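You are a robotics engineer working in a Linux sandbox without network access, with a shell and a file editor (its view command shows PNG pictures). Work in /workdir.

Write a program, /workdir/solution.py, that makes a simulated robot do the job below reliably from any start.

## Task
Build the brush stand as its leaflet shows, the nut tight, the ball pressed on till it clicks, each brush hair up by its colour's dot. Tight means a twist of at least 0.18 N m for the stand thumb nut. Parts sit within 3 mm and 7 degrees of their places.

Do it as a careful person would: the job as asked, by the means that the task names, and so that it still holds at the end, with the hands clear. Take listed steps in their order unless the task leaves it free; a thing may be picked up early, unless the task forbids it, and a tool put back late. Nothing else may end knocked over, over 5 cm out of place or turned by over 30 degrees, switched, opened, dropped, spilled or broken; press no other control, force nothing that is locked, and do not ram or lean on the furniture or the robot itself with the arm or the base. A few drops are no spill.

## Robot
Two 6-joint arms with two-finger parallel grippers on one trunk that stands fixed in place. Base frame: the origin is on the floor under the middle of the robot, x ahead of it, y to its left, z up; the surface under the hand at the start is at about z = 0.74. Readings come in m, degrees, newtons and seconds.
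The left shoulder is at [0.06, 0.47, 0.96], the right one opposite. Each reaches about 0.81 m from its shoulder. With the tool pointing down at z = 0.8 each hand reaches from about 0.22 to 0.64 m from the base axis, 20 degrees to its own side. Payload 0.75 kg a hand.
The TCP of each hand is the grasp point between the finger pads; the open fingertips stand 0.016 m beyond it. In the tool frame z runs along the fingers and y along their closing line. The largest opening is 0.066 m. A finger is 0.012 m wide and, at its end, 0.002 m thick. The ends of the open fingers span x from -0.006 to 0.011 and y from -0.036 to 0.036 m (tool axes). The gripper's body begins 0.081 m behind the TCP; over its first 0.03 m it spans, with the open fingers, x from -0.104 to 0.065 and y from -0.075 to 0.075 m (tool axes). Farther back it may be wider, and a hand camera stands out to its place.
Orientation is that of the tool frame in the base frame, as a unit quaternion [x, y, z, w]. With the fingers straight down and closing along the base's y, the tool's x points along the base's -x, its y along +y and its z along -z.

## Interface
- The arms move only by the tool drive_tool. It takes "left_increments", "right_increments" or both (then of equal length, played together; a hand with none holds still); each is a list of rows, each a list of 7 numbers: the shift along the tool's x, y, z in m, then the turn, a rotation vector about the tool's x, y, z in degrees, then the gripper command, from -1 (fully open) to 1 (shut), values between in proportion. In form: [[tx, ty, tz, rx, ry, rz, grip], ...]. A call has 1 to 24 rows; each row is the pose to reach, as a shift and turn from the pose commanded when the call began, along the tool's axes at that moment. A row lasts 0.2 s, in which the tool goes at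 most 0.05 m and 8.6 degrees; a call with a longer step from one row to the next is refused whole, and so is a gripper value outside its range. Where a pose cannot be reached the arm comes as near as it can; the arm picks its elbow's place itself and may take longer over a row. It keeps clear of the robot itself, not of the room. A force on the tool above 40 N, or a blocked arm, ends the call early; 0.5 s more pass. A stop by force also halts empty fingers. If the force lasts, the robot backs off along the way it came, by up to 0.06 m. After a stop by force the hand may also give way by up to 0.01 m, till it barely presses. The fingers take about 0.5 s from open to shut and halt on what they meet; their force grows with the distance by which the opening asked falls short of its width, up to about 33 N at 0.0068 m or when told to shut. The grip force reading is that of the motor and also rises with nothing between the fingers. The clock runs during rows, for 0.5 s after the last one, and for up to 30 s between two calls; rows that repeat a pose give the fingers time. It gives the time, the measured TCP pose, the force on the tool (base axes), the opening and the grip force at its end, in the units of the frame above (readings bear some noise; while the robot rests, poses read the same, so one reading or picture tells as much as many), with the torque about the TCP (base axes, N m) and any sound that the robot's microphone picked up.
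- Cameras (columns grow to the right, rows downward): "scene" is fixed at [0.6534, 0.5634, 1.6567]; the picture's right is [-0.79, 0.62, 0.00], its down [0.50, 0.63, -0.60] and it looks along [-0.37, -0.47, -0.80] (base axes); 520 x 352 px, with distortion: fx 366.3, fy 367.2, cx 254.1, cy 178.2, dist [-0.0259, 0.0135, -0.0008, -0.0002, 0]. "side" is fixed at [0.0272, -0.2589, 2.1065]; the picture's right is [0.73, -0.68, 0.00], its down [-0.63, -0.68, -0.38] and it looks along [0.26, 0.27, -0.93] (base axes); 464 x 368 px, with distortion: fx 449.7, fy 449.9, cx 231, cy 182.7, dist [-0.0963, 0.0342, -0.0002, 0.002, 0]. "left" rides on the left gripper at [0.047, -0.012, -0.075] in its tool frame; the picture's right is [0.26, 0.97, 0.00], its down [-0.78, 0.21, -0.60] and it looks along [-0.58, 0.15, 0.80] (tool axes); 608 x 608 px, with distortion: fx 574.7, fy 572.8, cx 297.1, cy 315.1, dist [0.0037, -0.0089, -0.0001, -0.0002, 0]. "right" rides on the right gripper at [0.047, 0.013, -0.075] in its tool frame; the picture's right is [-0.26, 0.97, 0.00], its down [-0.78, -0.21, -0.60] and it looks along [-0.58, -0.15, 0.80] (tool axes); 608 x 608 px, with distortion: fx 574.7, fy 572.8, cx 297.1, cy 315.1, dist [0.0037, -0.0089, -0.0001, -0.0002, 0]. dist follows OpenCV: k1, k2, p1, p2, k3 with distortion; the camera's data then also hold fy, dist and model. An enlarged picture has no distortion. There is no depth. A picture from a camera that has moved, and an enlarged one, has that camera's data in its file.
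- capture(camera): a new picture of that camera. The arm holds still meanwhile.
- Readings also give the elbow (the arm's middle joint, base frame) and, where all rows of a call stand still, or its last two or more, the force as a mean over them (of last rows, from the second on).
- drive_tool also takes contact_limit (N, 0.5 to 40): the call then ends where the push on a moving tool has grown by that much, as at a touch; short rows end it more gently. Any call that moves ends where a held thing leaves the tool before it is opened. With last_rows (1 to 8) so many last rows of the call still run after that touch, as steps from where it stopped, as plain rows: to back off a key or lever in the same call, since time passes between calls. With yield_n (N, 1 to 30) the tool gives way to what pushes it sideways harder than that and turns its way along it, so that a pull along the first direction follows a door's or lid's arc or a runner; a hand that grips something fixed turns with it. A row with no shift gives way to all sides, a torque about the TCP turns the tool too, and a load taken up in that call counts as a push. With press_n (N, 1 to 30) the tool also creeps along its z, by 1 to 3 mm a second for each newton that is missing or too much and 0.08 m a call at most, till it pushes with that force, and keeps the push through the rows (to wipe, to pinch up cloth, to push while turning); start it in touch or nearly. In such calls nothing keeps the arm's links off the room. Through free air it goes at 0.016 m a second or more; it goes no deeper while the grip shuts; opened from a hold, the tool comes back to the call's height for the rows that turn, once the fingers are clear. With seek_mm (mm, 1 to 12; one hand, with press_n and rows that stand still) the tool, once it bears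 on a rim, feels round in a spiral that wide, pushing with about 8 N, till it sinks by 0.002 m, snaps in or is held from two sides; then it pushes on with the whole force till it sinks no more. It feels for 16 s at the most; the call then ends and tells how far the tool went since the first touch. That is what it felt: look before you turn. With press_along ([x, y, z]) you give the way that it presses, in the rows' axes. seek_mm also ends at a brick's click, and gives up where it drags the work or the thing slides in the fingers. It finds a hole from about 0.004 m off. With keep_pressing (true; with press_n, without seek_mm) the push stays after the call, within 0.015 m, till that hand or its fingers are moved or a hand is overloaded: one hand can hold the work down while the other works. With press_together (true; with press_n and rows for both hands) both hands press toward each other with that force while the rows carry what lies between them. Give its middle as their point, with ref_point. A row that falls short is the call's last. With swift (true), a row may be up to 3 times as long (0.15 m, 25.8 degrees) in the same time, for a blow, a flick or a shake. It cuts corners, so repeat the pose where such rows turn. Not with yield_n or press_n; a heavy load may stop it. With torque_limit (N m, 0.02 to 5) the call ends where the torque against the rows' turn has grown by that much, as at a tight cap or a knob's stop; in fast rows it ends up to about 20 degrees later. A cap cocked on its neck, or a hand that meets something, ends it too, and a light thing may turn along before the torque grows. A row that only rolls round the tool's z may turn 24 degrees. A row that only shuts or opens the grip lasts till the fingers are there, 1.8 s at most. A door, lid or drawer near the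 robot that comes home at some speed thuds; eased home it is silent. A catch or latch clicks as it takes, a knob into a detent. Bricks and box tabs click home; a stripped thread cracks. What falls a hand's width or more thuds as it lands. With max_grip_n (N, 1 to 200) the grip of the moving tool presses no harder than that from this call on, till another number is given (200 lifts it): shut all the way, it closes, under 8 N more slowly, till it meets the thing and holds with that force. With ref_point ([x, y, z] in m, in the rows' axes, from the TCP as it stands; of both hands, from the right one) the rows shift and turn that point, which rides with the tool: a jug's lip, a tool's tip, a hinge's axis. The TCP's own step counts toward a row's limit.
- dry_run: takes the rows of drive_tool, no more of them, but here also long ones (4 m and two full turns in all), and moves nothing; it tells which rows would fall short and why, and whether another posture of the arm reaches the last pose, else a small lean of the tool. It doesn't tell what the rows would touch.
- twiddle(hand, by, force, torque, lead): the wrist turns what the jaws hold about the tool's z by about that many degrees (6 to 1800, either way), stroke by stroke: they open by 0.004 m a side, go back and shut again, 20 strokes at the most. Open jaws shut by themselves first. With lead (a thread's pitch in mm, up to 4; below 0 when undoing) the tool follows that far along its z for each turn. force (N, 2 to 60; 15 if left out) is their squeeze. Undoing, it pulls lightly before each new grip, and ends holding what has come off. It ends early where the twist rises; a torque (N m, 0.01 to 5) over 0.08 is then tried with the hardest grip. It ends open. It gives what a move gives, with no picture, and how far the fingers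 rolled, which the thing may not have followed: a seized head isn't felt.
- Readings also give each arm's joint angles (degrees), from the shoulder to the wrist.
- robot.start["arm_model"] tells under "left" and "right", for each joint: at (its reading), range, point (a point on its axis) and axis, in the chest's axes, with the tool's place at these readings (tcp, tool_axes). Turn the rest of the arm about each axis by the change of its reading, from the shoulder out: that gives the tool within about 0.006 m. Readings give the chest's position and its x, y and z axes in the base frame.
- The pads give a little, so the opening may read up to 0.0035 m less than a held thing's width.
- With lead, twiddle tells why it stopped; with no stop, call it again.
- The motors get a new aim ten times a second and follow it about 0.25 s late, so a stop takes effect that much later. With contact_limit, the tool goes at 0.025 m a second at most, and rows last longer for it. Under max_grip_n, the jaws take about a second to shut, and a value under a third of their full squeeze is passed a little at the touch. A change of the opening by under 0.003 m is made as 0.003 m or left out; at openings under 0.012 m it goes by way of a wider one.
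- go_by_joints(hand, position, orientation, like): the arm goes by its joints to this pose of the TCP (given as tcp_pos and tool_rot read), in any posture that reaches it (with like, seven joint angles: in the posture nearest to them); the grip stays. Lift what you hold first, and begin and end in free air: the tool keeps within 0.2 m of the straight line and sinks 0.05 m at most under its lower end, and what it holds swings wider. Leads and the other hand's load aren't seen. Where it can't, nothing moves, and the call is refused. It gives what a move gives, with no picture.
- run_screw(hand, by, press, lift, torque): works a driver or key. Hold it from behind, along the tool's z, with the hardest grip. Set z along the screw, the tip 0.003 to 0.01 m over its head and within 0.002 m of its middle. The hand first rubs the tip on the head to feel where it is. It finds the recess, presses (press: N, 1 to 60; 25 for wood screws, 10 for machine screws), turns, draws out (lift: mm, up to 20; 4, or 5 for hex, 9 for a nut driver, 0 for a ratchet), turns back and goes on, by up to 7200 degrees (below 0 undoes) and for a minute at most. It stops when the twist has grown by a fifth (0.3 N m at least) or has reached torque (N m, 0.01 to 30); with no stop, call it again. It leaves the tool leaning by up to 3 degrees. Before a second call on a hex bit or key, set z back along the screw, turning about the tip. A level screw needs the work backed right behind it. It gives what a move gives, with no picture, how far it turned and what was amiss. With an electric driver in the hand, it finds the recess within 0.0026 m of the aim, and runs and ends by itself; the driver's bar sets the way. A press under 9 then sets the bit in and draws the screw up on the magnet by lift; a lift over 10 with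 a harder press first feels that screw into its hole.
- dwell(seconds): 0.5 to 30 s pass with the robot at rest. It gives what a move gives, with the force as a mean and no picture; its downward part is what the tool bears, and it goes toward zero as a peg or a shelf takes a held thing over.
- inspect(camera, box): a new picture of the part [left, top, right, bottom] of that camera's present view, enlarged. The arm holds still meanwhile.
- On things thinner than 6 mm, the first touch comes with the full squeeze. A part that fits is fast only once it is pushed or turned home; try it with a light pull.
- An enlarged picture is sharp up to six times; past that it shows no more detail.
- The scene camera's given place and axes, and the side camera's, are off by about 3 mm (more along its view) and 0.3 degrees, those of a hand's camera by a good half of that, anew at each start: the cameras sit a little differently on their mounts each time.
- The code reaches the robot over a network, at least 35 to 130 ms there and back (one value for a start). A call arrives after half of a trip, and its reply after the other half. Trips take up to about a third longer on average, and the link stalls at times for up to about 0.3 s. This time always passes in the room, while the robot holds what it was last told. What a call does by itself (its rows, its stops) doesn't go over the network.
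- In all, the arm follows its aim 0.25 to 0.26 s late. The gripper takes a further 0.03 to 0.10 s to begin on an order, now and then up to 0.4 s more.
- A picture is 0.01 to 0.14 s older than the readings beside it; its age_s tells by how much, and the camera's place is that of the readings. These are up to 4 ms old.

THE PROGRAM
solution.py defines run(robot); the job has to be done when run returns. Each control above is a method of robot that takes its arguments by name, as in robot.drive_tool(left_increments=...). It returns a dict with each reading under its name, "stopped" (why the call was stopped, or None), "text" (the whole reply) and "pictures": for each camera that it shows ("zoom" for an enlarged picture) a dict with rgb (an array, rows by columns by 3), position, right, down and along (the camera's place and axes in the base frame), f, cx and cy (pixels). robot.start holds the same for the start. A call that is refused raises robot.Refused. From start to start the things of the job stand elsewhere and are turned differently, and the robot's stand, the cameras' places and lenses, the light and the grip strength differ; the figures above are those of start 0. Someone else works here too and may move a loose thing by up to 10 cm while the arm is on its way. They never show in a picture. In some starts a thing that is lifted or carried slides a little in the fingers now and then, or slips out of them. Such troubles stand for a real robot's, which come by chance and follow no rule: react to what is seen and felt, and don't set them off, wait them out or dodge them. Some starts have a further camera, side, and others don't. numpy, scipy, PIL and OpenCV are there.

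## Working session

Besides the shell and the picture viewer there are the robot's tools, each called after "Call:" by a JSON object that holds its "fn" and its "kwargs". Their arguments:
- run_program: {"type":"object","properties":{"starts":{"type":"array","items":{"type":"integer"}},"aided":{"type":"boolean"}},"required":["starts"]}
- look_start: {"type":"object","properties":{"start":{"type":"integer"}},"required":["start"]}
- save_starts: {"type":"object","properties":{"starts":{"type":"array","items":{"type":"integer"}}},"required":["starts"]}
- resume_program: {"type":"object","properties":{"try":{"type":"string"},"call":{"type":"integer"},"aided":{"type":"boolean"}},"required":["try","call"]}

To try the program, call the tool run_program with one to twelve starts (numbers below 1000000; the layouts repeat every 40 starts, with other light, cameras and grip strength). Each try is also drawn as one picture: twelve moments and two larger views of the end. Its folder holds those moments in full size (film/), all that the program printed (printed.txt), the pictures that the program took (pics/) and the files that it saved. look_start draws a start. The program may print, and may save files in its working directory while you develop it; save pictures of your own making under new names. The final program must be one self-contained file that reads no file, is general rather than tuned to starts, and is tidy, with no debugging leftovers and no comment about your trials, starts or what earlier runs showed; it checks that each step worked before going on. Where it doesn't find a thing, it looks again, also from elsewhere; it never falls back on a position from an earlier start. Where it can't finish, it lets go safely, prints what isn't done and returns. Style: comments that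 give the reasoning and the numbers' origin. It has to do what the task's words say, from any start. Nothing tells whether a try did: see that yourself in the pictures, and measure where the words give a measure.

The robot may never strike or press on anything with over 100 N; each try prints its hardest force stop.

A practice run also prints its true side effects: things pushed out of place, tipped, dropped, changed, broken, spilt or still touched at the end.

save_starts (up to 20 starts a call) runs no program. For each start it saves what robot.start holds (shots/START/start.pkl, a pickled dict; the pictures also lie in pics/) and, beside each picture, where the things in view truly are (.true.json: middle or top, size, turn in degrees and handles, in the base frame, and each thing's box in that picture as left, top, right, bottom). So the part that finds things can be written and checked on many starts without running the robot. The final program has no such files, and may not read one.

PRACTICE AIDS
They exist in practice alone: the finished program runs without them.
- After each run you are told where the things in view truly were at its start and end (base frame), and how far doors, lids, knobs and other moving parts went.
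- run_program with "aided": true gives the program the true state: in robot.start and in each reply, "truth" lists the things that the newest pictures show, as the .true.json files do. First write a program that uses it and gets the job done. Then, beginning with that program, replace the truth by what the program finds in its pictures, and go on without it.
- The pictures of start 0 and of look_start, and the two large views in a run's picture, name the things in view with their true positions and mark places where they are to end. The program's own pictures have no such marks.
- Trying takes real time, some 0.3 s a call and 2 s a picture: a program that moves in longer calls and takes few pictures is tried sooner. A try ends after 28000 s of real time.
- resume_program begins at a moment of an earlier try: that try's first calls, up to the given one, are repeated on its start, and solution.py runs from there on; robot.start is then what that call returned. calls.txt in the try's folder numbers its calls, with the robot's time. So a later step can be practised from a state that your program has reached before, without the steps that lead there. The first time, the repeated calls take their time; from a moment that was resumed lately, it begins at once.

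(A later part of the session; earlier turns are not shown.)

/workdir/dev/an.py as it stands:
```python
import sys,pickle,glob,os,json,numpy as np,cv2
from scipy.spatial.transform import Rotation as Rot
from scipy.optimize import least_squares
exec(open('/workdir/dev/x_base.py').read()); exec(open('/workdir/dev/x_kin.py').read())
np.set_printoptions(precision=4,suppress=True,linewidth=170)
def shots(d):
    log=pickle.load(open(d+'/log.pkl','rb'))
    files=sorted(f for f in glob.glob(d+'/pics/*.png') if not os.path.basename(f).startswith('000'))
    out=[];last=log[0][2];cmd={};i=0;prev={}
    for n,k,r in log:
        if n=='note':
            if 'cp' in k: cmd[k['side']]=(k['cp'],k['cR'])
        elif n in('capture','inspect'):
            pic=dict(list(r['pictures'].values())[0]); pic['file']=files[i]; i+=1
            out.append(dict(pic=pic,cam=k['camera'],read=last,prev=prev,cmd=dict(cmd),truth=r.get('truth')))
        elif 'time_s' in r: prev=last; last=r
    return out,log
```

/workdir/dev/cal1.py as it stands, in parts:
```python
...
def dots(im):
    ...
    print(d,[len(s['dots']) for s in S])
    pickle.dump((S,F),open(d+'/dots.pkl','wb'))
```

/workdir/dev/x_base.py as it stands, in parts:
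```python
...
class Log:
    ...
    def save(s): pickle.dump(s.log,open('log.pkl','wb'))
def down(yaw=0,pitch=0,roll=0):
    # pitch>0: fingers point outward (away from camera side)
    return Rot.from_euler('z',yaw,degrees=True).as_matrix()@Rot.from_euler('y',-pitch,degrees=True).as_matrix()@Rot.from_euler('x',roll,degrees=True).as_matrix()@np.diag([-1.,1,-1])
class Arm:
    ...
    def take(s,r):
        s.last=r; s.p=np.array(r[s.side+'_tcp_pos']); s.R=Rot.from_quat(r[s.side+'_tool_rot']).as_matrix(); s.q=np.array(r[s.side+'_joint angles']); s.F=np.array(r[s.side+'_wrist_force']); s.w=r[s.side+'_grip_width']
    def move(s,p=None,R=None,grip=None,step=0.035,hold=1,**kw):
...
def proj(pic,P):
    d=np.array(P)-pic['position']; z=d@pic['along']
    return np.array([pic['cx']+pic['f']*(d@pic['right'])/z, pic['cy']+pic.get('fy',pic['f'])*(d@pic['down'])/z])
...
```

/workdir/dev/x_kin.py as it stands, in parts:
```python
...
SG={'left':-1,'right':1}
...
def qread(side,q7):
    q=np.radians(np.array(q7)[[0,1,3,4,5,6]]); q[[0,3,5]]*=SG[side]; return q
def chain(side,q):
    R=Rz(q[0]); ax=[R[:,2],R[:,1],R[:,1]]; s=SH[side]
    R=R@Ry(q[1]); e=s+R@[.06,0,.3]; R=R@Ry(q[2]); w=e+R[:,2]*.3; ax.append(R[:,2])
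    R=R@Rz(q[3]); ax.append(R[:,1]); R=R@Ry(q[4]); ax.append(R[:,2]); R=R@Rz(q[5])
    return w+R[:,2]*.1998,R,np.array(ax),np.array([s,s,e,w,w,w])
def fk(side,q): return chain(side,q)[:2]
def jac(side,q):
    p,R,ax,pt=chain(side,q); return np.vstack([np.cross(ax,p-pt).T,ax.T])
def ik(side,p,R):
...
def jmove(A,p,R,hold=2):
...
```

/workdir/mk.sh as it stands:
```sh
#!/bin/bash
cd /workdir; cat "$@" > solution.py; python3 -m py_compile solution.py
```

View /tmp/m.png

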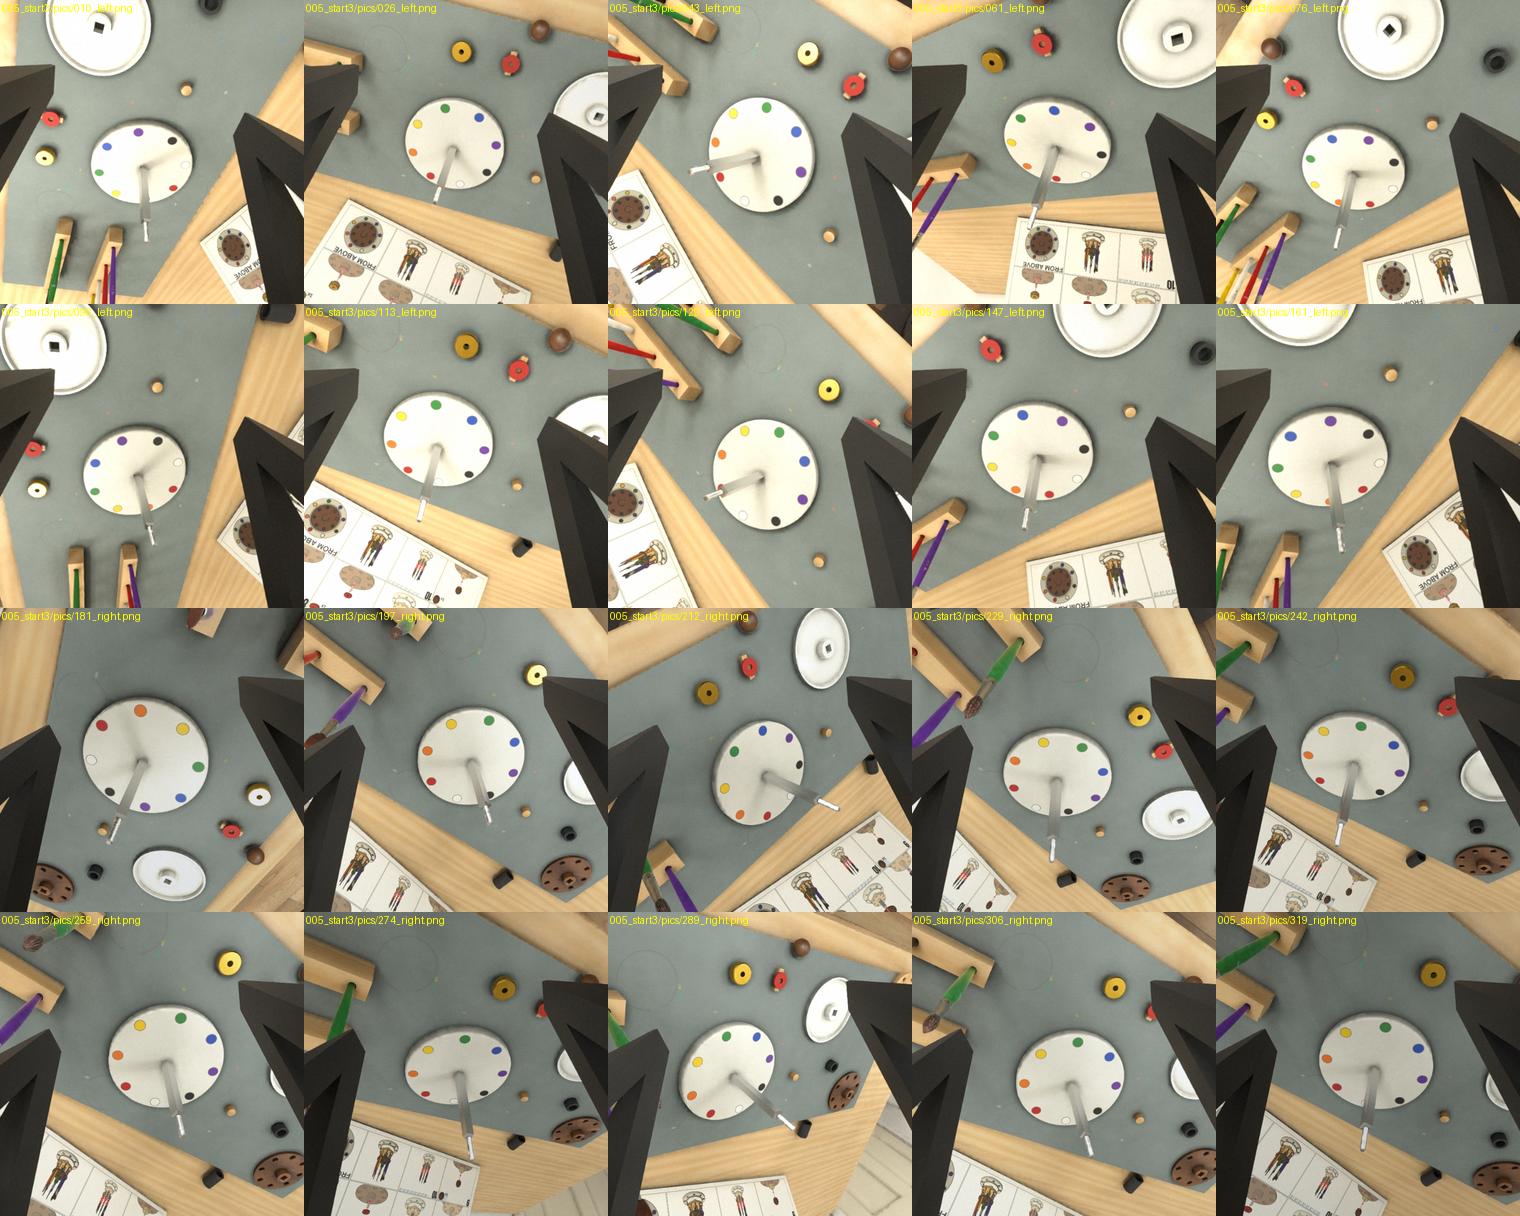

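```bash
cd /workdir/dev && cat > cal2.py <<'E'
from an import *
from scipy.ndimage import map_coordinates
ANG={'blue':157.5,'purple':112.5,'black':67.5,'white':22.5,'red':-22.5,'orange':-67.5,'yellow':-112.5,'green':-157.5}
RD=.064
def pnp(P,U,K,dist,R0,c0):
    rv=cv2.Rodrigues(R0.T)[0]; tv=(-R0.T@c0).reshape(3,1)
    ok,rv,tv=cv2.solvePnP(P,U,K,dist,rv,tv,True)
    return rv,tv
def edges(im,C,r,rv,tv,K,dist,n,w,sign):
    a=np.arange(n)*2*np.pi/n; d=np.c_[np.cos(a),np.sin(a),0*a]
    u=cv2.projectPoints(C+r*d,rv,tv,K,dist)[0][:,0]; t=np.roll(u,-1,0)-np.roll(u,1,0); nn=np.c_[t[:,1],-t[:,0]]; nn/=np.linalg.norm(nn,axis=1)[:,None]
    nn*=np.sign(((u-u.mean(0))*nn).sum(1))[:,None]
    s=np.arange(-w,w+.01,.25); X=u[:,None]+s[None,:,None]*nn[:,None]
    v=map_coordinates(im,[X[...,1],X[...,0]],order=3,prefilter=False); g=sign*(v[:,4:]-v[:,:-4]); k=g[:,1:-1].argmax(1)+1; i=np.arange(n)
    o=.5*(g[i,k-1]-g[i,k+1])/(g[i,k-1]-2*g[i,k]+g[i,k+1]-1e-9)
    return d,u+nn*(s[k+2]+.25*np.clip(o,-1,1))[:,None],nn,g[i,k]
for d in sys.argv[1:]:
    S,F=pickle.load(open(d+'/dots.pkl','rb')); out=[]
    for s in S:
        pic=s['pic']; im=cv2.imread(pic['file']).astype(float).min(2)
        K=np.array([[pic['f'],0,pic['cx']],[0,pic['fy'],pic['cy']],[0,0,1]]); dist=np.array(pic['dist'],float)
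        P=np.array([[F[0]+RD*np.cos(np.radians(ANG[k])),F[1]+RD*np.sin(np.radians(ANG[k])),.766] for k in s['dots']]); U=np.array(list(s['dots'].values()))
        R0=np.c_[pic['right'],pic['down'],pic['along']]
        rv,tv=pnp(P,U,K,dist,R0,pic['position']); r=.0065
        for it in range(2):
            E=[(np.tile(C,(24,1)),)+edges(im,C,r,rv,tv,K,dist,24,3,1) for C in P]
            C,D,Q,N,G=[np.concatenate(x) for x in zip(*E)]
            f=lambda x:((cv2.projectPoints(C+x[6]*D,x[:3],x[3:6],K,dist)[0][:,0]-Q)*N).sum(1)
            o=least_squares(f,np.r_[rv.ravel(),tv.ravel(),r],loss='cauchy',f_scale=.2,x_scale=[1,1,1,.1,.1,.1,.01]); rv,tv,r=o.x[:3],o.x[3:6],o.x[6]
        R=cv2.Rodrigues(rv)[0].T; c=-R@tv
        s['R']=R; s['c']=c; s['E']=(C,D,Q,N); s['r']=r; s['rms']=np.median(abs(o.fun))
        s['cen']=(P,cv2.projectPoints(P,rv,tv,K,dist)[0][:,0])
    print(d,np.median([s['r'] for s in S]),np.median([s['rms'] for s in S]))
    for s in S[:14]+S[60:66]:
        pic=s['pic'];R0=np.c_[pic['right'],pic['down'],pic['along']];Rt=Rot.from_quat(s['read'][s['cam']+'_tool_rot']).as_matrix()
        if d.endswith('3'): print(s['cam'],np.round(1e3*(s['c']-pic['position']),1),np.round(Rt.T@Rot.from_matrix(s['R']@R0.T).as_rotvec(degrees=True),2),s['read'][s['cam']+'_joint angles'])
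    pickle.dump((S,F),open(d+'/pnp.pkl','wb'))
for side in SG:
    M=[];
    for s in S:
        if s['cam']==side:
            pic=s['pic'];Rt=Rot.from_quat(s['read'][side+'_tool_rot']).as_matrix()
            M.append(np.c_[Rt.T@np.c_[pic['right'],pic['down'],pic['along']],Rt.T@(pic['position']-s['read'][side+'_tcp_pos']), fk(side,qread(side,s['read'][side+'_joint angles']))[0]-s['read'][side+'_tcp_pos']])
    print(np.mean(M,0)*10,np.std(M,0).max(0))
E
python3 cal2.py ../runs/005*
```

```text
../runs/005_start18 0.006789203031462322 0.15286129878640758
../runs/005_start24 0.006781137722254844 0.14880372342653408
../runs/005_start3 0.006696669961945398 0.1492908230392775
left [ 4.9 -1.8 -7.1] [-2.22  0.8   0.27] [46.3, 16.6, 0.0, 71.6, 16.6, 89.6, 25.3]
left [ 4.6 -4.9 -4.2] [-0.01  2.04  0.48] [37.7, 7.3, 0.0, 87.8, -0.8, 80.9, -48.1]
left [ 5.3 -3.5 -3.4] [-0.85  1.82  0.31] [55.5, 15.8, 0.0, 78.7, -14.6, 84.7, -25.4]
left [  4.1  -0.5 -10.5] [-1.9  -0.73  1.03] [56.6, 8.2, 0.0, 86.7, 15.7, 59.7, 73.1]
left [ 1.5 -6.  -4.1] [0.78 1.95 0.09] [30.7, 29.7, 0.0, 56.0, 4.3, 96.1, -71.3]
left [ 5.1  0.2 -9.4] [-2.21 -0.43  0.21] [58.8, 25.4, 0.0, 54.0, 10.8, 93.0, 57.1]
left [ 5.3 -0.2 -9.4] [-2.23 -0.43  0.22] [58.6, 23.6, 0.0, 54.5, 10.8, 92.6, 57.0]
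left [ 5.5 -0.3 -8.8] [-2.26 -0.39  0.16] [58.9, 25.6, 0.0, 52.9, 10.8, 93.3, 57.5]
left [ 4.8 -0.2 -9.8] [-2.27 -0.52  0.23] [58.9, 25.4, 0.0, 53.2, 10.8, 93.1, 57.4]
left [ 6.4  0.7 -8. ] [-2.14 -0.25  0.18] [58.9, 24.8, 0.0, 54.3, 10.8, 92.5, 57.2]
left [ 7.2 -0.4 -4. ] [-1.8   0.98  0.27] [56.4, 24.8, 0.0, 64.1, 0.8, 90.7, 23.7]
left [ 6.  -3.8 -3.5] [-0.99  1.74  0.61] [50.8, 4.0, 0.0, 96.6, -10.4, 73.5, -19.2]
left [ 5.2 -3.  -5.3] [-1.18  1.88  0.42] [38.4, 9.5, 0.0, 85.8, 15.8, 83.7, -13.5]
left [ 2.  -2.4 -9.3] [-2.19  0.48  0.97] [38.4, 11.0, 0.0, 91.8, 40.7, 63.0, 40.1]
right [ 1.   3.9 -6.2] [-0.19 -0.46  0.3 ] [58.6, 24.2, 0.0, 71.6, 3.6, 71.7, 59.3]
right [-4.3  2.1 -7. ] [ 0.54 -0.08  0.43] [43.9, 31.4, 0.0, 60.6, -10.7, 81.1, -80.2]
right [-2.7  4.3 -7.2] [ 0.22 -0.6   0.37] [47.9, 34.1, 0.0, 52.8, 8.0, 99.7, 1.6]
right [-3.4  0.5 -8.1] [ 0.53 -0.15  0.5 ] [56.2, 40.8, 0.0, 41.8, -32.0, 95.1, -76.9]
right [ 0.6  3.  -7.8] [-0.19 -0.46  0.26] [61.0, 36.9, 0.0, 41.7, 8.3, 94.0, 67.8]
right [-3.1  4.8 -7.8] [ 0.29 -0.61  0.36] [44.1, 30.3, 0.0, 52.4, 5.7, 105.6, -11.1]
[[ 2.5633 -7.7597 -5.7634  0.4699  0.0018]
 [ 9.6659  2.061   1.524  -0.1292 -0.0029]
 [ 0.0051 -5.9616  8.0288 -0.7515 -0.0019]] [0.001  0.0009 0.0009 0.0002 0.0003]
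[[-2.5585 -7.7611 -5.7637  0.4711  0.0022]
 [ 9.6672 -2.0574 -1.5209  0.1188  0.0026]
 [-0.0054 -5.9609  8.0292 -0.7502 -0.0017]] [0.0011 0.0008 0.001  0.0002 0.0003]
```

```bash
cd /workdir/dev && cat > cal3.py <<'E'
from an import *
def grav(side,q):
    p,R,ax,pt=chain(side,q)
    coms=[(1,.79,pt[1]+(pt[2]-pt[1])*.69),(2,.32,pt[2]+(pt[3]-pt[2])*.35),(3,.41,pt[2]+(pt[3]-pt[2])*.84),(4,.115,pt[3]+R[:,2]*.047),(5,.42,p+R@[-.034,0,-.085]),(5,.17,p+R@[0,0,-.06])]
    t=np.zeros(6)
    for l,m,c in coms:
        for j in range(l+1): t[j]+=ax[j]@np.cross(c-pt[j],[0,0,-9.81*m])
    return t
for d in sys.argv[1:]:
    S,F=pickle.load(open(d+'/pnp.pkl','rb'))
    for side in SG:
        SS=[s for s in S if s['cam']==side]
        for mode in ('og','ogm','ogms','ogmf','ogmbl'):
            A=[];B=[];raw=[]
            for s in SS:
                pic=s['pic'];R0=np.c_[pic['right'],pic['down'],pic['along']];c0=pic['position']
                q=qread(side,s['read'][side+'_joint angles']); p,R,ax,pt=chain(side,q)
                J=np.vstack([np.cross(ax,c0-pt).T,ax.T]); g=grav(side,q)
                qc=ik(side,*s['cmd'][side]); e=qc-q
                cols=[J,(J*g)[:,1:]];sig=[.03]*6+[.03]*5
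                if 'm' in mode: cols+=[np.kron(np.eye(2),R)];sig+=[.002]*3+[.004]*3
                if 's' in mode: cols+=[(J*np.tanh(g/.03))[:,3:]];sig+=[.02]*3
                if 'f' in mode: cols+=[J*np.tanh(e/.002)];sig+=[.02]*6
                if 'b' in mode: cols+=[np.vstack([np.cross(np.eye(3)[:2],c0-pt[0]).T,np.eye(3)[:,:2]])];sig+=[.02]*2
                if 'l' in mode: cols+=[np.vstack([np.c_[pt[2]-pt[1],pt[3]-pt[2]],np.zeros((3,2))])];sig+=[.02]*2
                Fc=np.array([F[0],F[1],.766])
                cols+=[np.eye(6)[:,:3],np.r_[np.cross([0,0,1],c0-Fc),0,0,1][:,None],np.r_[c0-Fc,0,0,0][:,None]]; sig+=[.0004,.0004,.003,.005,.03]
                y=np.r_[s['c']-c0,Rot.from_matrix(s['R']@R0.T).as_rotvec()]
                P=s['cen'][0]
                def pr(x):
                    Z=(P-s['c']-x[:3])@(Rot.from_rotvec(x[3:]).as_matrix()@s['R']); return (574*Z[:,:2]/Z[:,2:]).ravel()
                W=np.array([(pr(1e-6*v)-pr(0*v))/1e-6 for v in np.eye(6)]).T
                Cov=np.linalg.inv(W.T@W/.15**2)+np.diag([.0002**2]*3+[.0008**2]*3); W=np.linalg.cholesky(np.linalg.inv(Cov)).T
                X=np.hstack(cols);A.append(W@X);B.append(W@y);raw.append((X,y,J,g,e))
            A=np.vstack(A+[np.diag(1/np.array(sig))]);B=np.concatenate(B+[np.zeros(len(sig))])
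            x=np.linalg.lstsq(A,B,rcond=None)[0]; r=np.array([y-X@x for X,y,*_ in raw])
            print(d[-7:],side,mode,'chi',round(np.std(A@x-B),2),np.round(r.std(0)*([1e3]*3+[57.3]*3),2))
            if mode in('ogms',): print('     off',np.round(x[:6]*57.3,2),'g',np.round(x[6:11]*57.3,2),'m',np.round(x[11:14]*1e3,1),np.round(x[14:17]*57.3,2),'x',np.round(x[17:-5]*57.3,2),'w',np.round(x[-5:]*1e3,1))
            if mode=='ogm': pickle.dump((raw,r,x),open(d+f'/res_{side}.pkl','wb'))
E
python3 cal3.py ../runs/005*
```

```text
start18 left og chi 2.18 [0.61 1.1  1.47 0.21 0.12 0.07]
start18 left ogm chi 1.28 [0.91 0.88 1.38 0.14 0.17 0.05]
start18 left ogms chi 1.27 [0.9  0.88 1.38 0.14 0.17 0.05]
     off [-0.33 -0.15  0.37  1.25  1.12  0.51] g [-0.02 -0.12  0.59  0.37  0.76] m [-4.6  0.8  2.9] [ 0.49  0.09 -0.01] x [ 0.02 -0.   -0.01] w [  2.1  -1.7   0.9 -11.2 -13.3]
start18 left ogmf chi 1.26 [0.9  0.87 1.37 0.14 0.17 0.05]
start18 left ogmbl chi 0.49 [0.44 0.44 0.43 0.07 0.08 0.03]
start18 right og chi 0.56 [0.46 0.43 0.36 0.06 0.07 0.04]
start18 right ogm chi 0.49 [0.42 0.35 0.33 0.05 0.06 0.04]
start18 right ogms chi 0.48 [0.42 0.35 0.33 0.05 0.06 0.04]
     off [ 0.42 -0.12  0.29 -0.69 -0.64  1.45] g [ 0.   -0.04  0.02 -0.    1.03] m [0.8 0.5 0.2] [0.05 0.01 0.03] x [ 0.   -0.31 -0.03] w [ -0.4  -0.5  -1.   -2.7 -16.2]
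start18 right ogmf chi 0.48 [0.42 0.35 0.33 0.05 0.06 0.04]
start18 right ogmbl chi 0.46 [0.41 0.31 0.31 0.04 0.06 0.04]
start24 left og chi 1.22 [0.6  1.06 0.61 0.19 0.12 0.05]
start24 left ogm chi 0.66 [0.58 0.56 0.52 0.09 0.1  0.03]
start24 left ogms chi 0.66 [0.57 0.56 0.51 0.09 0.1  0.03]
     off [ 0.05 -0.58 -0.78 -1.26 -1.21  1.52] g [ 0.04  0.27  0.17 -0.25 -0.62] m [ 2.8  0.2 -3.6] [-0.26 -0.04  0.02] x [-0.01 -0.01  0.04] w [ -1.7   1.7  -2.7   4.1 -14.7]
start24 left ogmf chi 0.66 [0.58 0.56 0.52 0.09 0.11 0.03]
start24 left ogmbl chi 0.51 [0.53 0.53 0.49 0.08 0.1  0.03]
start24 right og chi 0.55 [0.47 0.59 0.27 0.1  0.07 0.04]
start24 right ogm chi 0.38 [0.33 0.56 0.24 0.08 0.05 0.02]
start24 right ogms chi 0.37 [0.32 0.56 0.24 0.08 0.05 0.02]
     off [ 0.27  0.14  0.38 -0.8  -0.72  0.12] g [-0.02 -0.04  0.17  0.01  0.21] m [0.7 0.3 1.1] [ 0.11 -0.1  -0.  ] x [-0.02  0.16  0.01] w [ -0.1  -0.1   0.5  -1.8 -15.3]
start24 right ogmf chi 0.37 [0.32 0.56 0.24 0.09 0.05 0.02]
start24 right ogmbl chi 0.37 [0.32 0.56 0.24 0.09 0.05 0.02]
_start3 left og chi 0.71 [0.59 0.65 0.59 0.1  0.11 0.03]
_start3 left ogm chi 0.6 [0.49 0.69 0.56 0.11 0.09 0.03]
_start3 left ogms chi 0.6 [0.49 0.69 0.56 0.11 0.09 0.03]
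     off [-0.31  0.6  -0.54  1.51  1.44 -0.2 ] g [-0.02  0.01  0.1   0.21 -0.41] m [-1.2  0.6  1.1] [-0.11  0.04 -0.01] x [-0.01  0.01 -0.01] w [  1.1  -1.2   1.6  -2.4 -16.4]
_start3 left ogmf chi 0.59 [0.49 0.69 0.56 0.11 0.09 0.03]
_start3 left ogmbl chi 0.51 [0.46 0.55 0.56 0.09 0.09 0.03]
_start3 right og chi 1.06 [1.   0.74 0.67 0.12 0.13 0.05]
_start3 right ogm chi 0.63 [0.56 0.41 0.45 0.06 0.08 0.05]
_start3 right ogms chi 0.62 [0.56 0.41 0.46 0.06 0.08 0.05]
     off [ 0.17  0.04 -0.12 -0.02 -0.23  0.34] g [ 0.01 -0.04 -0.07 -0.01 -0.45] m [ 0.8  2.5 -0.2] [ 0.18 -0.18 -0.02] x [-0.01  0.04  0.02] w [ -0.8  -0.9  -1.8  -3.4 -17.4]
_start3 right ogmf chi 0.62 [0.56 0.4  0.45 0.06 0.08 0.05]
_start3 right ogmbl chi 0.51 [0.49 0.3  0.42 0.04 0.07 0.04]
```

```bash
cd /workdir/dev && sed -i 's/^RD=.064/RD=.065/' cal2.py && python3 cal2.py ../runs/005* | head -2 && cat > cal4.py <<'E'
from an import *
from scipy.optimize import minimize
exec(open('cal3.py').read().split('for d in sys')[0])
data=[]
for d in sys.argv[1:]:
    S,F=pickle.load(open(d+'/pnp.pkl','rb'))
    for side in SG:
        A=[];B=[]
        for s in [s for s in S if s['cam']==side]:
            pic=s['pic'];R0=np.c_[pic['right'],pic['down'],pic['along']];c0=pic['position']
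            q=qread(side,s['read'][side+'_joint angles']); p,R,ax,pt=chain(side,q)
            J=np.vstack([np.cross(ax,c0-pt).T,ax.T]); g=grav(side,q)
            e=ik(side,*s['cmd'][side])-q; Fc=np.array([F[0],F[1],.766]); Z=np.zeros((3,3))
            rot=lambda a,c:np.vstack([np.cross(a,c0-c).T,np.array(a).T])
            tr=lambda a:np.vstack([np.array(a).T,0*np.array(a).T])
            G=dict(off123=J[:,:3],off456=J[:,3:],g23=(J*g)[:,1:3],g456=(J*g)[:,3:],mt=np.vstack([R,Z]),mr=np.vstack([Z,R]),
              sg=(J*np.tanh(g/.03))[:,3:],fr123=(J*np.tanh(e/.002))[:,:3],fr456=(J*np.tanh(e/.002))[:,3:],btilt=rot(np.eye(3)[:2],pt[0]),len=tr([pt[2]-pt[1],pt[3]-pt[2]]),
              wxy=np.eye(6)[:,:2],wz=np.eye(6)[:,2:3],wyaw=rot([[0,0,1]],Fc),scale=tr([c0-Fc]),gain=J*q,sin=np.c_[J*np.sin(q),J*np.cos(q)],sin2=np.c_[J*np.sin(2*q),J*np.cos(2*q)],
              skew=np.c_[rot([np.cross(ax[0],ax[1])],pt[0]),rot([np.cross(ax[2],ax[3])],pt[2]),rot([np.cross(ax[3],ax[4]),np.cross(ax[4],ax[5])],pt[3])],lat=tr([ax[1],np.cross(ax[0],ax[1]),ax[4]]))
            y=np.r_[s['c']-c0,Rot.from_matrix(s['R']@R0.T).as_rotvec()]
            P=s['cen'][0]
            def pr(x):
                Z=(P-s['c']-x[:3])@(Rot.from_rotvec(x[3:]).as_matrix()@s['R']); return (574*Z[:,:2]/Z[:,2:]).ravel()
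            W=np.array([(pr(1e-6*v)-pr(0*v))/1e-6 for v in np.eye(6)]).T
            Cov=np.linalg.inv(W.T@W/.08**2)+np.diag([.0001**2]*3+[.0003**2]*3); W=np.linalg.cholesky(np.linalg.inv(Cov)).T
            A.append(W@np.hstack(list(G.values())));B.append(W@y)
        data.append((np.vstack(A),np.concatenate(B)))
names=list(G); idx=np.concatenate([[i]*G[k].shape[1] for i,k in enumerate(names)])
def nll(t):
    s=np.exp(t[idx]);n=np.exp(t[-1]);v=0
    for A,B in data:
        As=A*s/n;H=As.T@As+np.eye(len(s));b=As.T@B/n
        v+=.5*(B@B/n**2-b@np.linalg.solve(H,b)+np.linalg.slogdet(H)[1])+len(B)*np.log(n)
    return v
o=minimize(nll,np.r_[np.full(len(names),np.log(.003)),0],method='L-BFGS-B',bounds=[(-12,0)]*len(names)+[(-2,2)])
print({k:round(float(np.exp(v)*1e3),2) for k,v in zip(names+['noise'],o.x)})
for A,B in data:
    s=np.exp(o.x[idx]);n=np.exp(o.x[-1]);As=A*s/n;x=s*np.linalg.solve(As.T@As+np.eye(len(s)),As.T@B/n)
    print({k:np.round(x[idx==i]*1e3,1).tolist() for i,k in enumerate(names) if np.exp(o.x[i])>2e-4 and k not in('sin','sin2')})
E
python3 cal4.py ../runs/005*
```

```text
../runs/005_start18 0.0068952803083633975 0.15290713973886405
../runs/005_start24 0.006887094700158115 0.14879021568118872
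{'off123': 6.92, 'off456': 18.63, 'g23': 0.19, 'g456': 0.04, 'mt': 1.4, 'mr': 2.01, 'sg': 0.02, 'fr123': 0.01, 'fr456': 0.04, 'btilt': 6.54, 'len': 0.68, 'wxy': 2.56, 'wz': 0.69, 'wyaw': 0.85, 'scale': 0.12, 'gain': 0.01, 'sin': 0.21, 'sin2': 0.01, 'skew': 0.54, 'lat': 0.36, 'noise': 981.97}
{'off123': [-9.6, -19.1, -4.7], 'off456': [27.9, 23.9, 15.5], 'mt': [-2.7, 0.9, 1.3], 'mr': [2.9, -1.6, 0.3], 'btilt': [2.0, 21.3], 'len': [0.4, -0.4], 'wxy': [3.9, -0.9], 'wz': [-0.6], 'wyaw': [-0.3], 'skew': [-0.4, 0.0, -0.1, 0.7], 'lat': [-0.3, 0.0, 0.2]}
{'off123': [4.4, 1.1, 1.2], 'off456': [-13.0, -17.5, 25.1], 'mt': [0.4, 0.5, 0.8], 'mr': [1.4, 0.5, 0.3], 'btilt': [0.2, 0.3], 'len': [0.2, -0.6], 'wxy': [-2.8, 0.4], 'wz': [-0.2], 'wyaw': [-0.1], 'skew': [-0.5, 0.1, -0.0, -0.8], 'lat': [-0.0, -0.0, -0.4]}
{'off123': [4.5, 1.2, -2.7], 'off456': [-21.8, -23.2, 26.1], 'mt': [2.4, 0.4, -2.9], 'mr': [-4.0, -0.7, 0.2], 'btilt': [1.3, -2.0], 'len': [0.7, -0.0], 'wxy': [-5.3, 1.5], 'wz': [-0.8], 'wyaw': [0.2], 'skew': [0.5, -0.3, -0.3, 1.1], 'lat': [0.0, 0.1, 0.6]}
{'off123': [3.3, 0.7, 4.9], 'off456': [-14.0, -10.4, 2.1], 'mt': [0.8, 0.3, 1.1], 'mr': [1.7, -1.9, 0.0], 'btilt': [-1.4, 0.6], 'len': [-0.2, 0.1], 'wxy': [-0.7, 0.4], 'wz': [0.7], 'wyaw': [-0.0], 'skew': [0.0, 0.4, 0.1, -0.1], 'lat': [0.3, -0.1, 0.0]}
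{'off123': [-7.7, -2.1, -5.4], 'off456': [25.9, 28.1, -3.1], 'mt': [-0.9, 0.6, 0.2], 'mr': [-1.8, -0.2, -0.2], 'btilt': [3.6, 3.2], 'len': [0.3, 0.3], 'wxy': [3.7, -1.3], 'wz': [-0.8], 'wyaw': [-0.2], 'skew': [-0.6, -0.3, 0.2, 0.3], 'lat': [-0.5, -0.2, 0.2]}
{'off123': [0.8, 10.7, -7.9], 'off456': [0.4, -4.5, 6.4], 'mt': [-0.2, 2.2, 1.2], 'mr': [1.7, -2.3, -0.1], 'btilt': [1.0, -4.0], 'len': [0.1, -1.0], 'wxy': [-2.2, -1.3], 'wz': [-0.2], 'wyaw': [-0.0], 'skew': [0.3, 0.0, -0.5, -0.5], 'lat': [0.5, 0.2, 0.2]}
```

```bash
cd /workdir/dev && cat > fr1.py <<'E'
from an import *
from PIL import Image, ImageDraw
W=Image.new('RGB',(6*280,3*250),'white');dr=ImageDraw.Draw(W)
for row,d in enumerate(sys.argv[1:]):
    log=pickle.load(open(d+'/log.pkl','rb'))
    for side in SG:
        E=[];T=[];DQ=[];qp=None
        for i,(n,k,r) in enumerate(log):
            if n=='note' and k['side']==side and len(log[i-1][1][side+'_increments'])<24:
                r=log[i-1][2]; qc=ik(side,k['cp'],k['cR'])
                if qc is None: continue
                q=qread(side,r[side+'_joint angles'])
                E.append(qc-q); T.append(-jac(side,q).T@np.r_[r[side+'_wrist_force'],r[side+'_moment']]); DQ.append(q-(q if qp is None else qp)); qp=q
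        E=np.array(E);T=np.array(T);DQ=np.array(DQ)
        print(d[-7:],side,'kp',[round(np.polyfit(E[:,j],T[:,j],1)[0]) for j in range(6)])
        print('   e+',np.array([np.median(E[DQ[:,j]>.02,j]) for j in range(6)])*57.3,'e-',np.array([np.median(E[DQ[:,j]<-.02,j]) for j in range(6)])*57.3)
        print('   sd',np.array([np.std(E[DQ[:,j]>.02,j]) for j in range(6)])*57.3)
        print('   t+',np.array([np.median(T[DQ[:,j]>.02,j]) for j in range(6)]),'t-',np.array([np.median(T[DQ[:,j]<-.02,j]) for j in range(6)]))
        for j in range(6):
            dr.rectangle([280*j,250*row,280*j+279,250*row+249],outline='gray')
            for e,t in zip(E[:,j],T[:,j]):
                x=280*j+140+e*57.3*130;y=250*row+125-t*[40,40,40,100,200,400][j]; dr.ellipse([x-1,y-1,x+1,y+1],fill='red' if side=='left' else 'blue')
W.save('/tmp/m.png')
E
python3 fr1.py ../runs/005*; python3 -c "import matplotlib"
```

```text
start18 left kp [3, -9, 233, 3, -60, 0]
   e+ [-0.0104  0.0658  0.3464  0.2427  0.1418 -0.0207] e- [-0.1925 -0.8281 -0.2793 -0.0165 -0.3542 -0.2675]
   sd [0.2866 0.2596 0.2273 0.2197 0.2805 0.3214]
   t+ [ 0.0464 -0.8888  3.2306  0.0969  0.3124  0.0195] t- [-0.0786 -0.122  -3.2953 -0.095   1.8708 -0.0119]
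start18 right kp [-2, -48, 89, 12, -110, 1]
   e+ [ 0.032   1.1382 -2.0429  0.1269  2.9209  0.4747] e- [ 0.1203 -0.8538 -3.8342 -0.1305  2.2749 -0.418 ]
   sd [0.1148 0.7893 0.8402 0.3387 0.6648 0.6215]
   t+ [-0.2087 -2.0178  4.0927  0.0824 -2.775   0.0167] t- [ 0.0509  0.4312 -4.4703 -0.1094  3.0105 -0.0245]
start24 left kp [4, -21, 180, 1, -65, 3]
   e+ [-0.0018  0.0936  0.4191  0.3309 -0.0071  0.0613] e- [-0.1701 -0.9496 -0.1046  0.0925 -0.3542 -0.1828]
   sd [0.1963 0.2831 0.3438 0.201  0.3625 0.2859]
   t+ [-0.0385 -1.139   3.1902  0.0835 -1.0944  0.0213] t- [-0.1389 -0.0775 -3.2022  0.0347  1.9503 -0.0187]
start24 right kp [-15, -14, 236, 8, -149, 2]
   e+ [-0.0453  0.179   0.375   0.112   0.0628  0.2354] e- [-0.0029 -0.9904 -0.4384 -0.0759 -0.2    -0.143 ]
   sd [0.1158 0.3089 0.3449 0.3018 0.3411 0.2601]
   t+ [ 0.2802 -1.551   3.6066  0.0751 -2.3749  0.0202] t- [ 0.0699  0.2842 -4.0747 -0.0709  0.6198 -0.0182]
_start3 left kp [17, -18, 189, 4, -84, 2]
   e+ [ 0.0098  0.2053  0.5711  0.3812 -0.0104 -0.0086] e- [-0.1409 -1.1601 -0.2057  0.0816 -0.4105 -0.2385]
   sd [0.1716 0.3537 0.2912 0.2108 0.2077 0.1652]
   t+ [ 0.0622 -1.0876  3.5378  0.1009 -0.7369  0.024 ] t- [ 0.0447  0.0481 -3.4639 -0.1031  2.1133 -0.023 ]
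_start3 right kp [20, -18, 270, 7, -150, 1]
   e+ [-0.1065 -0.6575 -0.0584  1.0661  0.1401  0.0591] e- [-0.3505 -1.9266 -0.8554  0.7918 -0.0848 -0.4721]
   sd [0.1609 0.2504 0.2703 0.1701 0.2491 0.2855]
   t+ [ 0.2463 -1.1168  3.6325  0.096  -1.9199  0.0065] t- [ 0.201   0.1403 -3.4774 -0.1896  0.6967 -0.0104]Traceback (most recent call last):
  File "<string>", line 1, in <module>
    import matplotlib
ModuleNotFoundError: No module named 'matplotlib'
```

View /tmp/m.png

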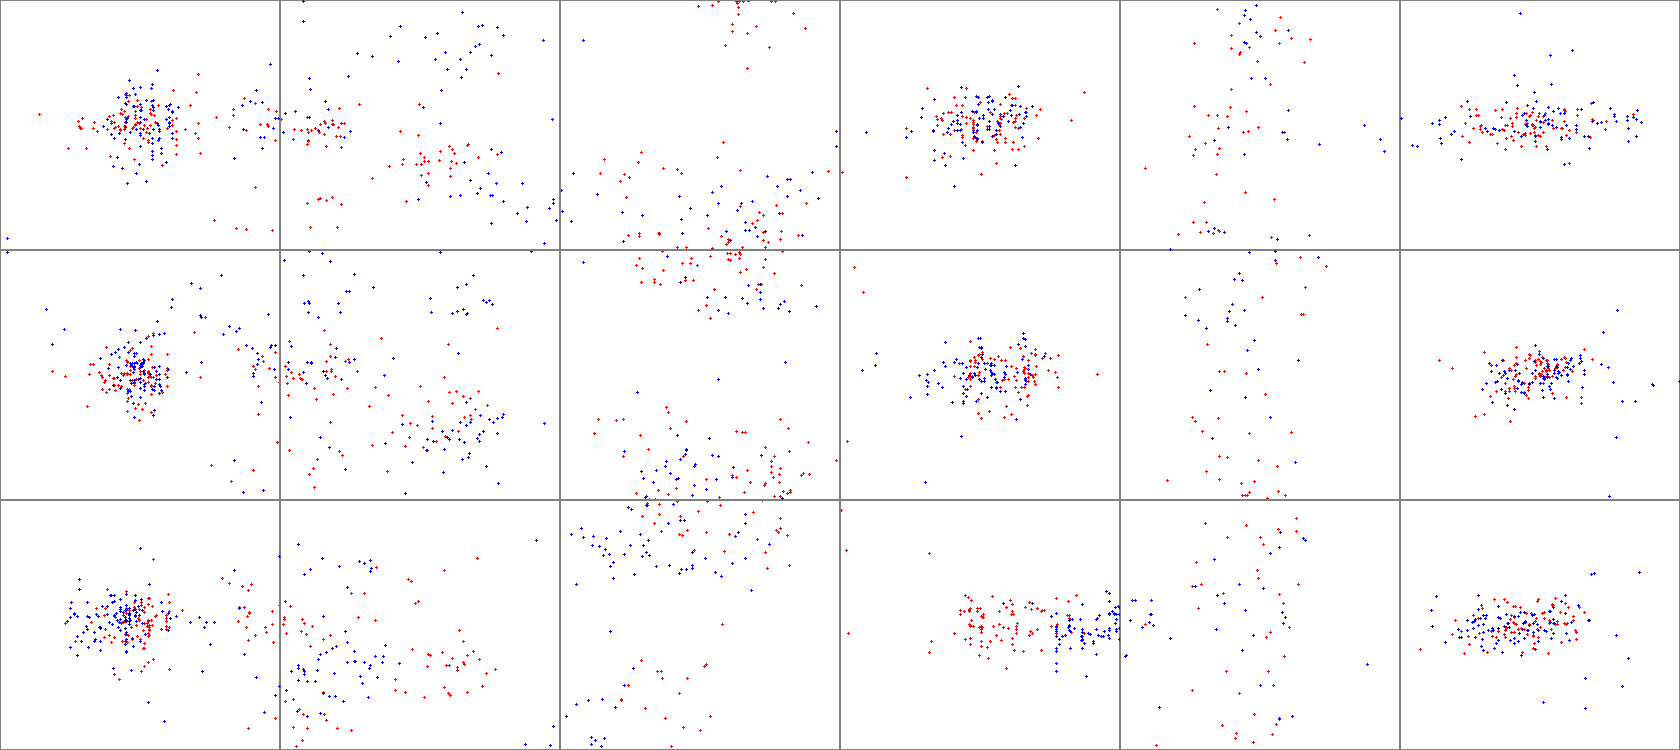

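```bash
cd /workdir && cat > dev/x3.py <<'E'
np.set_printoptions(precision=2,suppress=True,linewidth=170)
def goj(A,p,R):
    r=A.robot.go_by_joints(hand=A.side,position=[float(x) for x in p],orientation=[float(x) for x in Rot.from_matrix(R).as_quat()]); A.take(r); A.cp=np.array(p,float); A.cR=R; return r
def show(A,t=''):
    print(t,'e',np.degrees(ik(A.side,A.cp,A.cR)-ik(A.side,A.p,A.R)),'dp',(A.cp-A.p)*1e3,'z',A.p[2],'F',A.F,A.last[A.side+'_moment'],A.w)
def main(robot):
    T={t['name']:np.array(t['centre']) for t in robot.start['truth']}
    A=Arm(robot,'left')
    print(robot.dry_run(left_increments=[[0,0,0,0,0,0,-1]])['text'])
    print(robot.dry_run(left_increments=[[-0.5,0,0,0,0,0,-1]])['text'])
    r=goj(A,[0.45,0.25,0.95],down(-30,20)); print(r['time_s']); show(A)
    A.take(robot.dwell(seconds=1)); show(A)
    q0=ik('left',A.cp,A.cR)
    for j in range(6):
        o=[]
        for d in [1.5,0,-.15,-.3,-.15,0,.15,.3,.45,.6,.9,1.2,0]:
            q=q0.copy(); q[j]+=np.radians(d); A.move(*fk('left',q),hold=0); o.append(np.degrees(ik('left',A.p,A.R)-q0)[j])
            if d in(1.5,-.3): show(A,f'{j} {d}')
        print(j,np.array(o))
    P=np.array([0.44,0.38,0.79]); jmove(A,P,down(-10,0)); A.move(grip=0.5); show(A,'above')
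    r=A.move(P-[0,0,.04],step=.004,contact_limit=4); show(A,'touch'); print(r['stopped'],[k for k in r if k not in robot.start])
    A.take(robot.dwell(seconds=1)); show(A); print([ (k,A.last[k]) for k in A.last if k not in robot.start])
    A.cp=A.p.copy()
    for i in range(5): A.move(A.cp-[0,0,.002],hold=0); show(A,'push')
    A.move(A.cp+[0,0,.05]); show(A,'up'); A.move(A.cp-[0,0,.02]); show(A,'dn')
    F=T['brush stand foot']; Rg=down(-42,50); G=np.array([F[0],F[1],0.795])
    A.move(A.cp+[0,0,.1],grip=-1); jmove(A,G-Rg[:,2]*.08,Rg); A.move(G); robot.capture(camera='left'); A.move(grip=1); show(A,'grip')
    for i in range(7):
        r=A.move(A.cp+[-.005,.01,0.0],step=.004); show(A,'drag'); print([t for t in robot.capture(camera='left')['truth'] if 'foot' in t['name']])
    for i in range(3):
        r=A.move(A.cp+[0,0,0.008],step=.004); show(A,'lift'); print([t for t in robot.capture(camera='left')['truth'] if 'foot' in t['name']])
    A.move(A.cp-[0,0,.024],step=.004); A.move(grip=-1); A.move(A.cp-Rg[:,2]*.1)
E
./mk.sh dev/x_base.py dev/x_kin.py dev/x3.py
```

```text
(no output)
```

Call:
{"fn": "run_program", "kwargs": {"starts": [3], "aided": true}}

```text
start 3: the program crashed; ended at 83 s after 94 calls; force stops 0; side effects: none; picture: runs/006_start3/film.png
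truly, at the start (base frame, m): brush stand foot middle [0.465, 0.01, 0.825], turned -90.0 degrees; drip dish middle [0.36, 0.185, 0.76], turned -90.0 degrees; short sleeve middle [0.466, 0.244, 0.759], turned -91.0 degrees; socket disc middle [0.317, 0.39, 0.763], turned 142.0 degrees; long sleeve middle [0.621, 0.242, 0.751], turned 89.0 degrees; guide disc middle [0.537, 0.332, 0.761], turned -93.0 degrees; fibre washer middle [0.325, 0.055, 0.761], turned -90.0 degrees; red-handled brush middle [0.467, -0.219, 0.847], turned -90.0 degrees; orange-handled brush middle [0.377, -0.275, 0.847], turned -90.0 degrees; yellow-handled brush middle [0.465, -0.329, 0.847], turned -90.0 degrees; green-handled brush middle [0.377, -0.163, 0.847], turned -90.0 degrees; blue-handled brush middle [0.377, -0.327, 0.847], turned -90.0 degrees; purple-handled brush middle [0.467, -0.163, 0.847], turned -90.0 degrees; black-handled brush middle [0.377, -0.219, 0.847], turned -90.0 degrees; white-handled brush middle [0.465, -0.273, 0.847], turned -90.0 degrees; stand thumb nut middle [0.325, -0.01, 0.759], turned -90.0 degrees
truly, at the end (base frame, m): brush stand foot middle [0.465, 0.01, 0.825], turned -90.0 degrees; drip dish middle [0.36, 0.185, 0.76], turned -90.0 degrees; short sleeve middle [0.466, 0.244, 0.759], turned -91.0 degrees; socket disc middle [0.317, 0.39, 0.763], turned 142.0 degrees; long sleeve middle [0.621, 0.242, 0.751], turned 89.0 degrees; guide disc middle [0.537, 0.332, 0.761], turned -93.0 degrees; fibre washer middle [0.325, 0.055, 0.761], turned -90.0 degrees; red-handled brush middle [0.467, -0.219, 0.847], turned -90.0 degrees; orange-handled brush middle [0.377, -0.275, 0.847], turned -90.0 degrees; yellow-handled brush middle [0.465, -0.329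, 0.847], turned -90.0 degrees; green-handled brush middle [0.377, -0.163, 0.847], turned -90.0 degrees; blue-handled brush middle [0.377, -0.327, 0.847], turned -90.0 degrees; purple-handled brush middle [0.467, -0.163, 0.847], turned -90.0 degrees; black-handled brush middle [0.377, -0.219, 0.847], turned -90.0 degrees; white-handled brush middle [0.465, -0.273, 0.847], turned -90.0 degrees; stand thumb nut middle [0.325, -0.01, 0.759], turned -90.0 degrees
42 0.42 0.42 0.42 0.44 0.44 0.44 0.95 1.21 0.22]
above e [ 0.08 -0.18 -0.1   0.09 -0.17 -0.32] dp [2.  0.3 1.6] z 0.7884 F [-0.1 -0.1  2. ] [0.04, -0.18, 0.0] 0.0161
STOP stopped in row 8 (left hand): the force on the tool changed by as much as was asked; the commanded pose now lies on the row's line, as far along as the tool got
touch e [ 0.08  2.64  0.26 -0.14 -3.84  0.31] dp [  2.2  -0.3 -18.9] z 0.7689 F [-3.4  0.1  1.1] [-0.14, -0.27, 0.1] 0.0161
stopped in row 8 (left hand): the force on the tool changed by as much as was asked; the commanded pose now lies on the row's line, as far along as the tool got ["left joints allow a turn about the tool's z of", 'stopped in row 8 (left hand)']
 e [ 0.03  2.7   0.12 -0.02 -3.51  0.17] dp [  1.9  -0.3 -18.8] z 0.7688 F [ 8.1 -1.5  1.6] [0.01, 0.31, 0.04] 0.0161
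[('left_mean force', [6.46, -1.62, 0.78]), ('right_mean force', [-0.64, 0.76, -0.74])]
push e [ 0.01 -0.03  0.61 -0.02 -1.28  0.04] dp [ 0.   0.  -1.9] z 0.7687 F [ 4.5 -1.2  6.4] [-0.01, 0.4, 0.04] 0.0158
push e [ 0.01  0.29  0.54 -0.05 -1.41  0.06] dp [-0.1  0.  -3.8] z 0.7686 F [ 3.2 -0.4  8.5] [-0.04, 0.39, 0.03] 0.0158
push e [ 0.06  0.61  0.51 -0.07 -1.6   0.01] dp [-0.3  0.3 -5.9] z 0.7687 F [-0.9  1.1 11.3] [-0.04, 0.04, -0.05] 0.0158
push e [-0.02  0.91  0.5   0.1  -1.87 -0.19] dp [-0.3  0.2 -7.9] z 0.7687 F [-6.8  2.2 13.2] [0.06, 0.32, -0.08] 0.0161
push e [-0.02  1.18  0.52  0.1  -2.16 -0.31] dp [-0.4  0.2 -9.8] z 0.7686 F [-6.1  1.  17.9] [0.01, 0.39, -0.09] 0.0158
up e [ 0.01 -1.21  0.58 -0.04 -1.57 -0.18] dp [ 4.5 -1.1  5.9] z 0.8029 F [ 1.  -0.4 -7.1] [-0.01, -0.28, -0.04] 0.0161
dn e [ 0.02  0.4   0.79 -0.04 -1.77 -0.16] dp [-0.7  0.2 -5.6] z 0.7944 F [ 1.3 -0.8  4.5] [0.11, 0.25, -0.07] 0.0161
Traceback (most recent call last):
  File "solution.py", line 47, in run
    try: main(robot)
         ~~~~^^^^^^^
  File "solution.py", line 114, in main
    A.move(A.cp+[0,0,.1],grip=-1); jmove(A,G-Rg[:,2]*.08,Rg); A.move(G); robot.capture(camera='left'); A.move(grip=1); show(A,'grip')
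                                   ~~~~~^^^^^^^^^^^^^^^^^^^^
  File "solution.py", line 78, in jmove
    P=[fk(A.side,q0+(q1-q0)*k/n) for k in range(n+1)]
                     ~~^~~
TypeError: unsupported operand type(s) for -: 'NoneType' and 'float'
```

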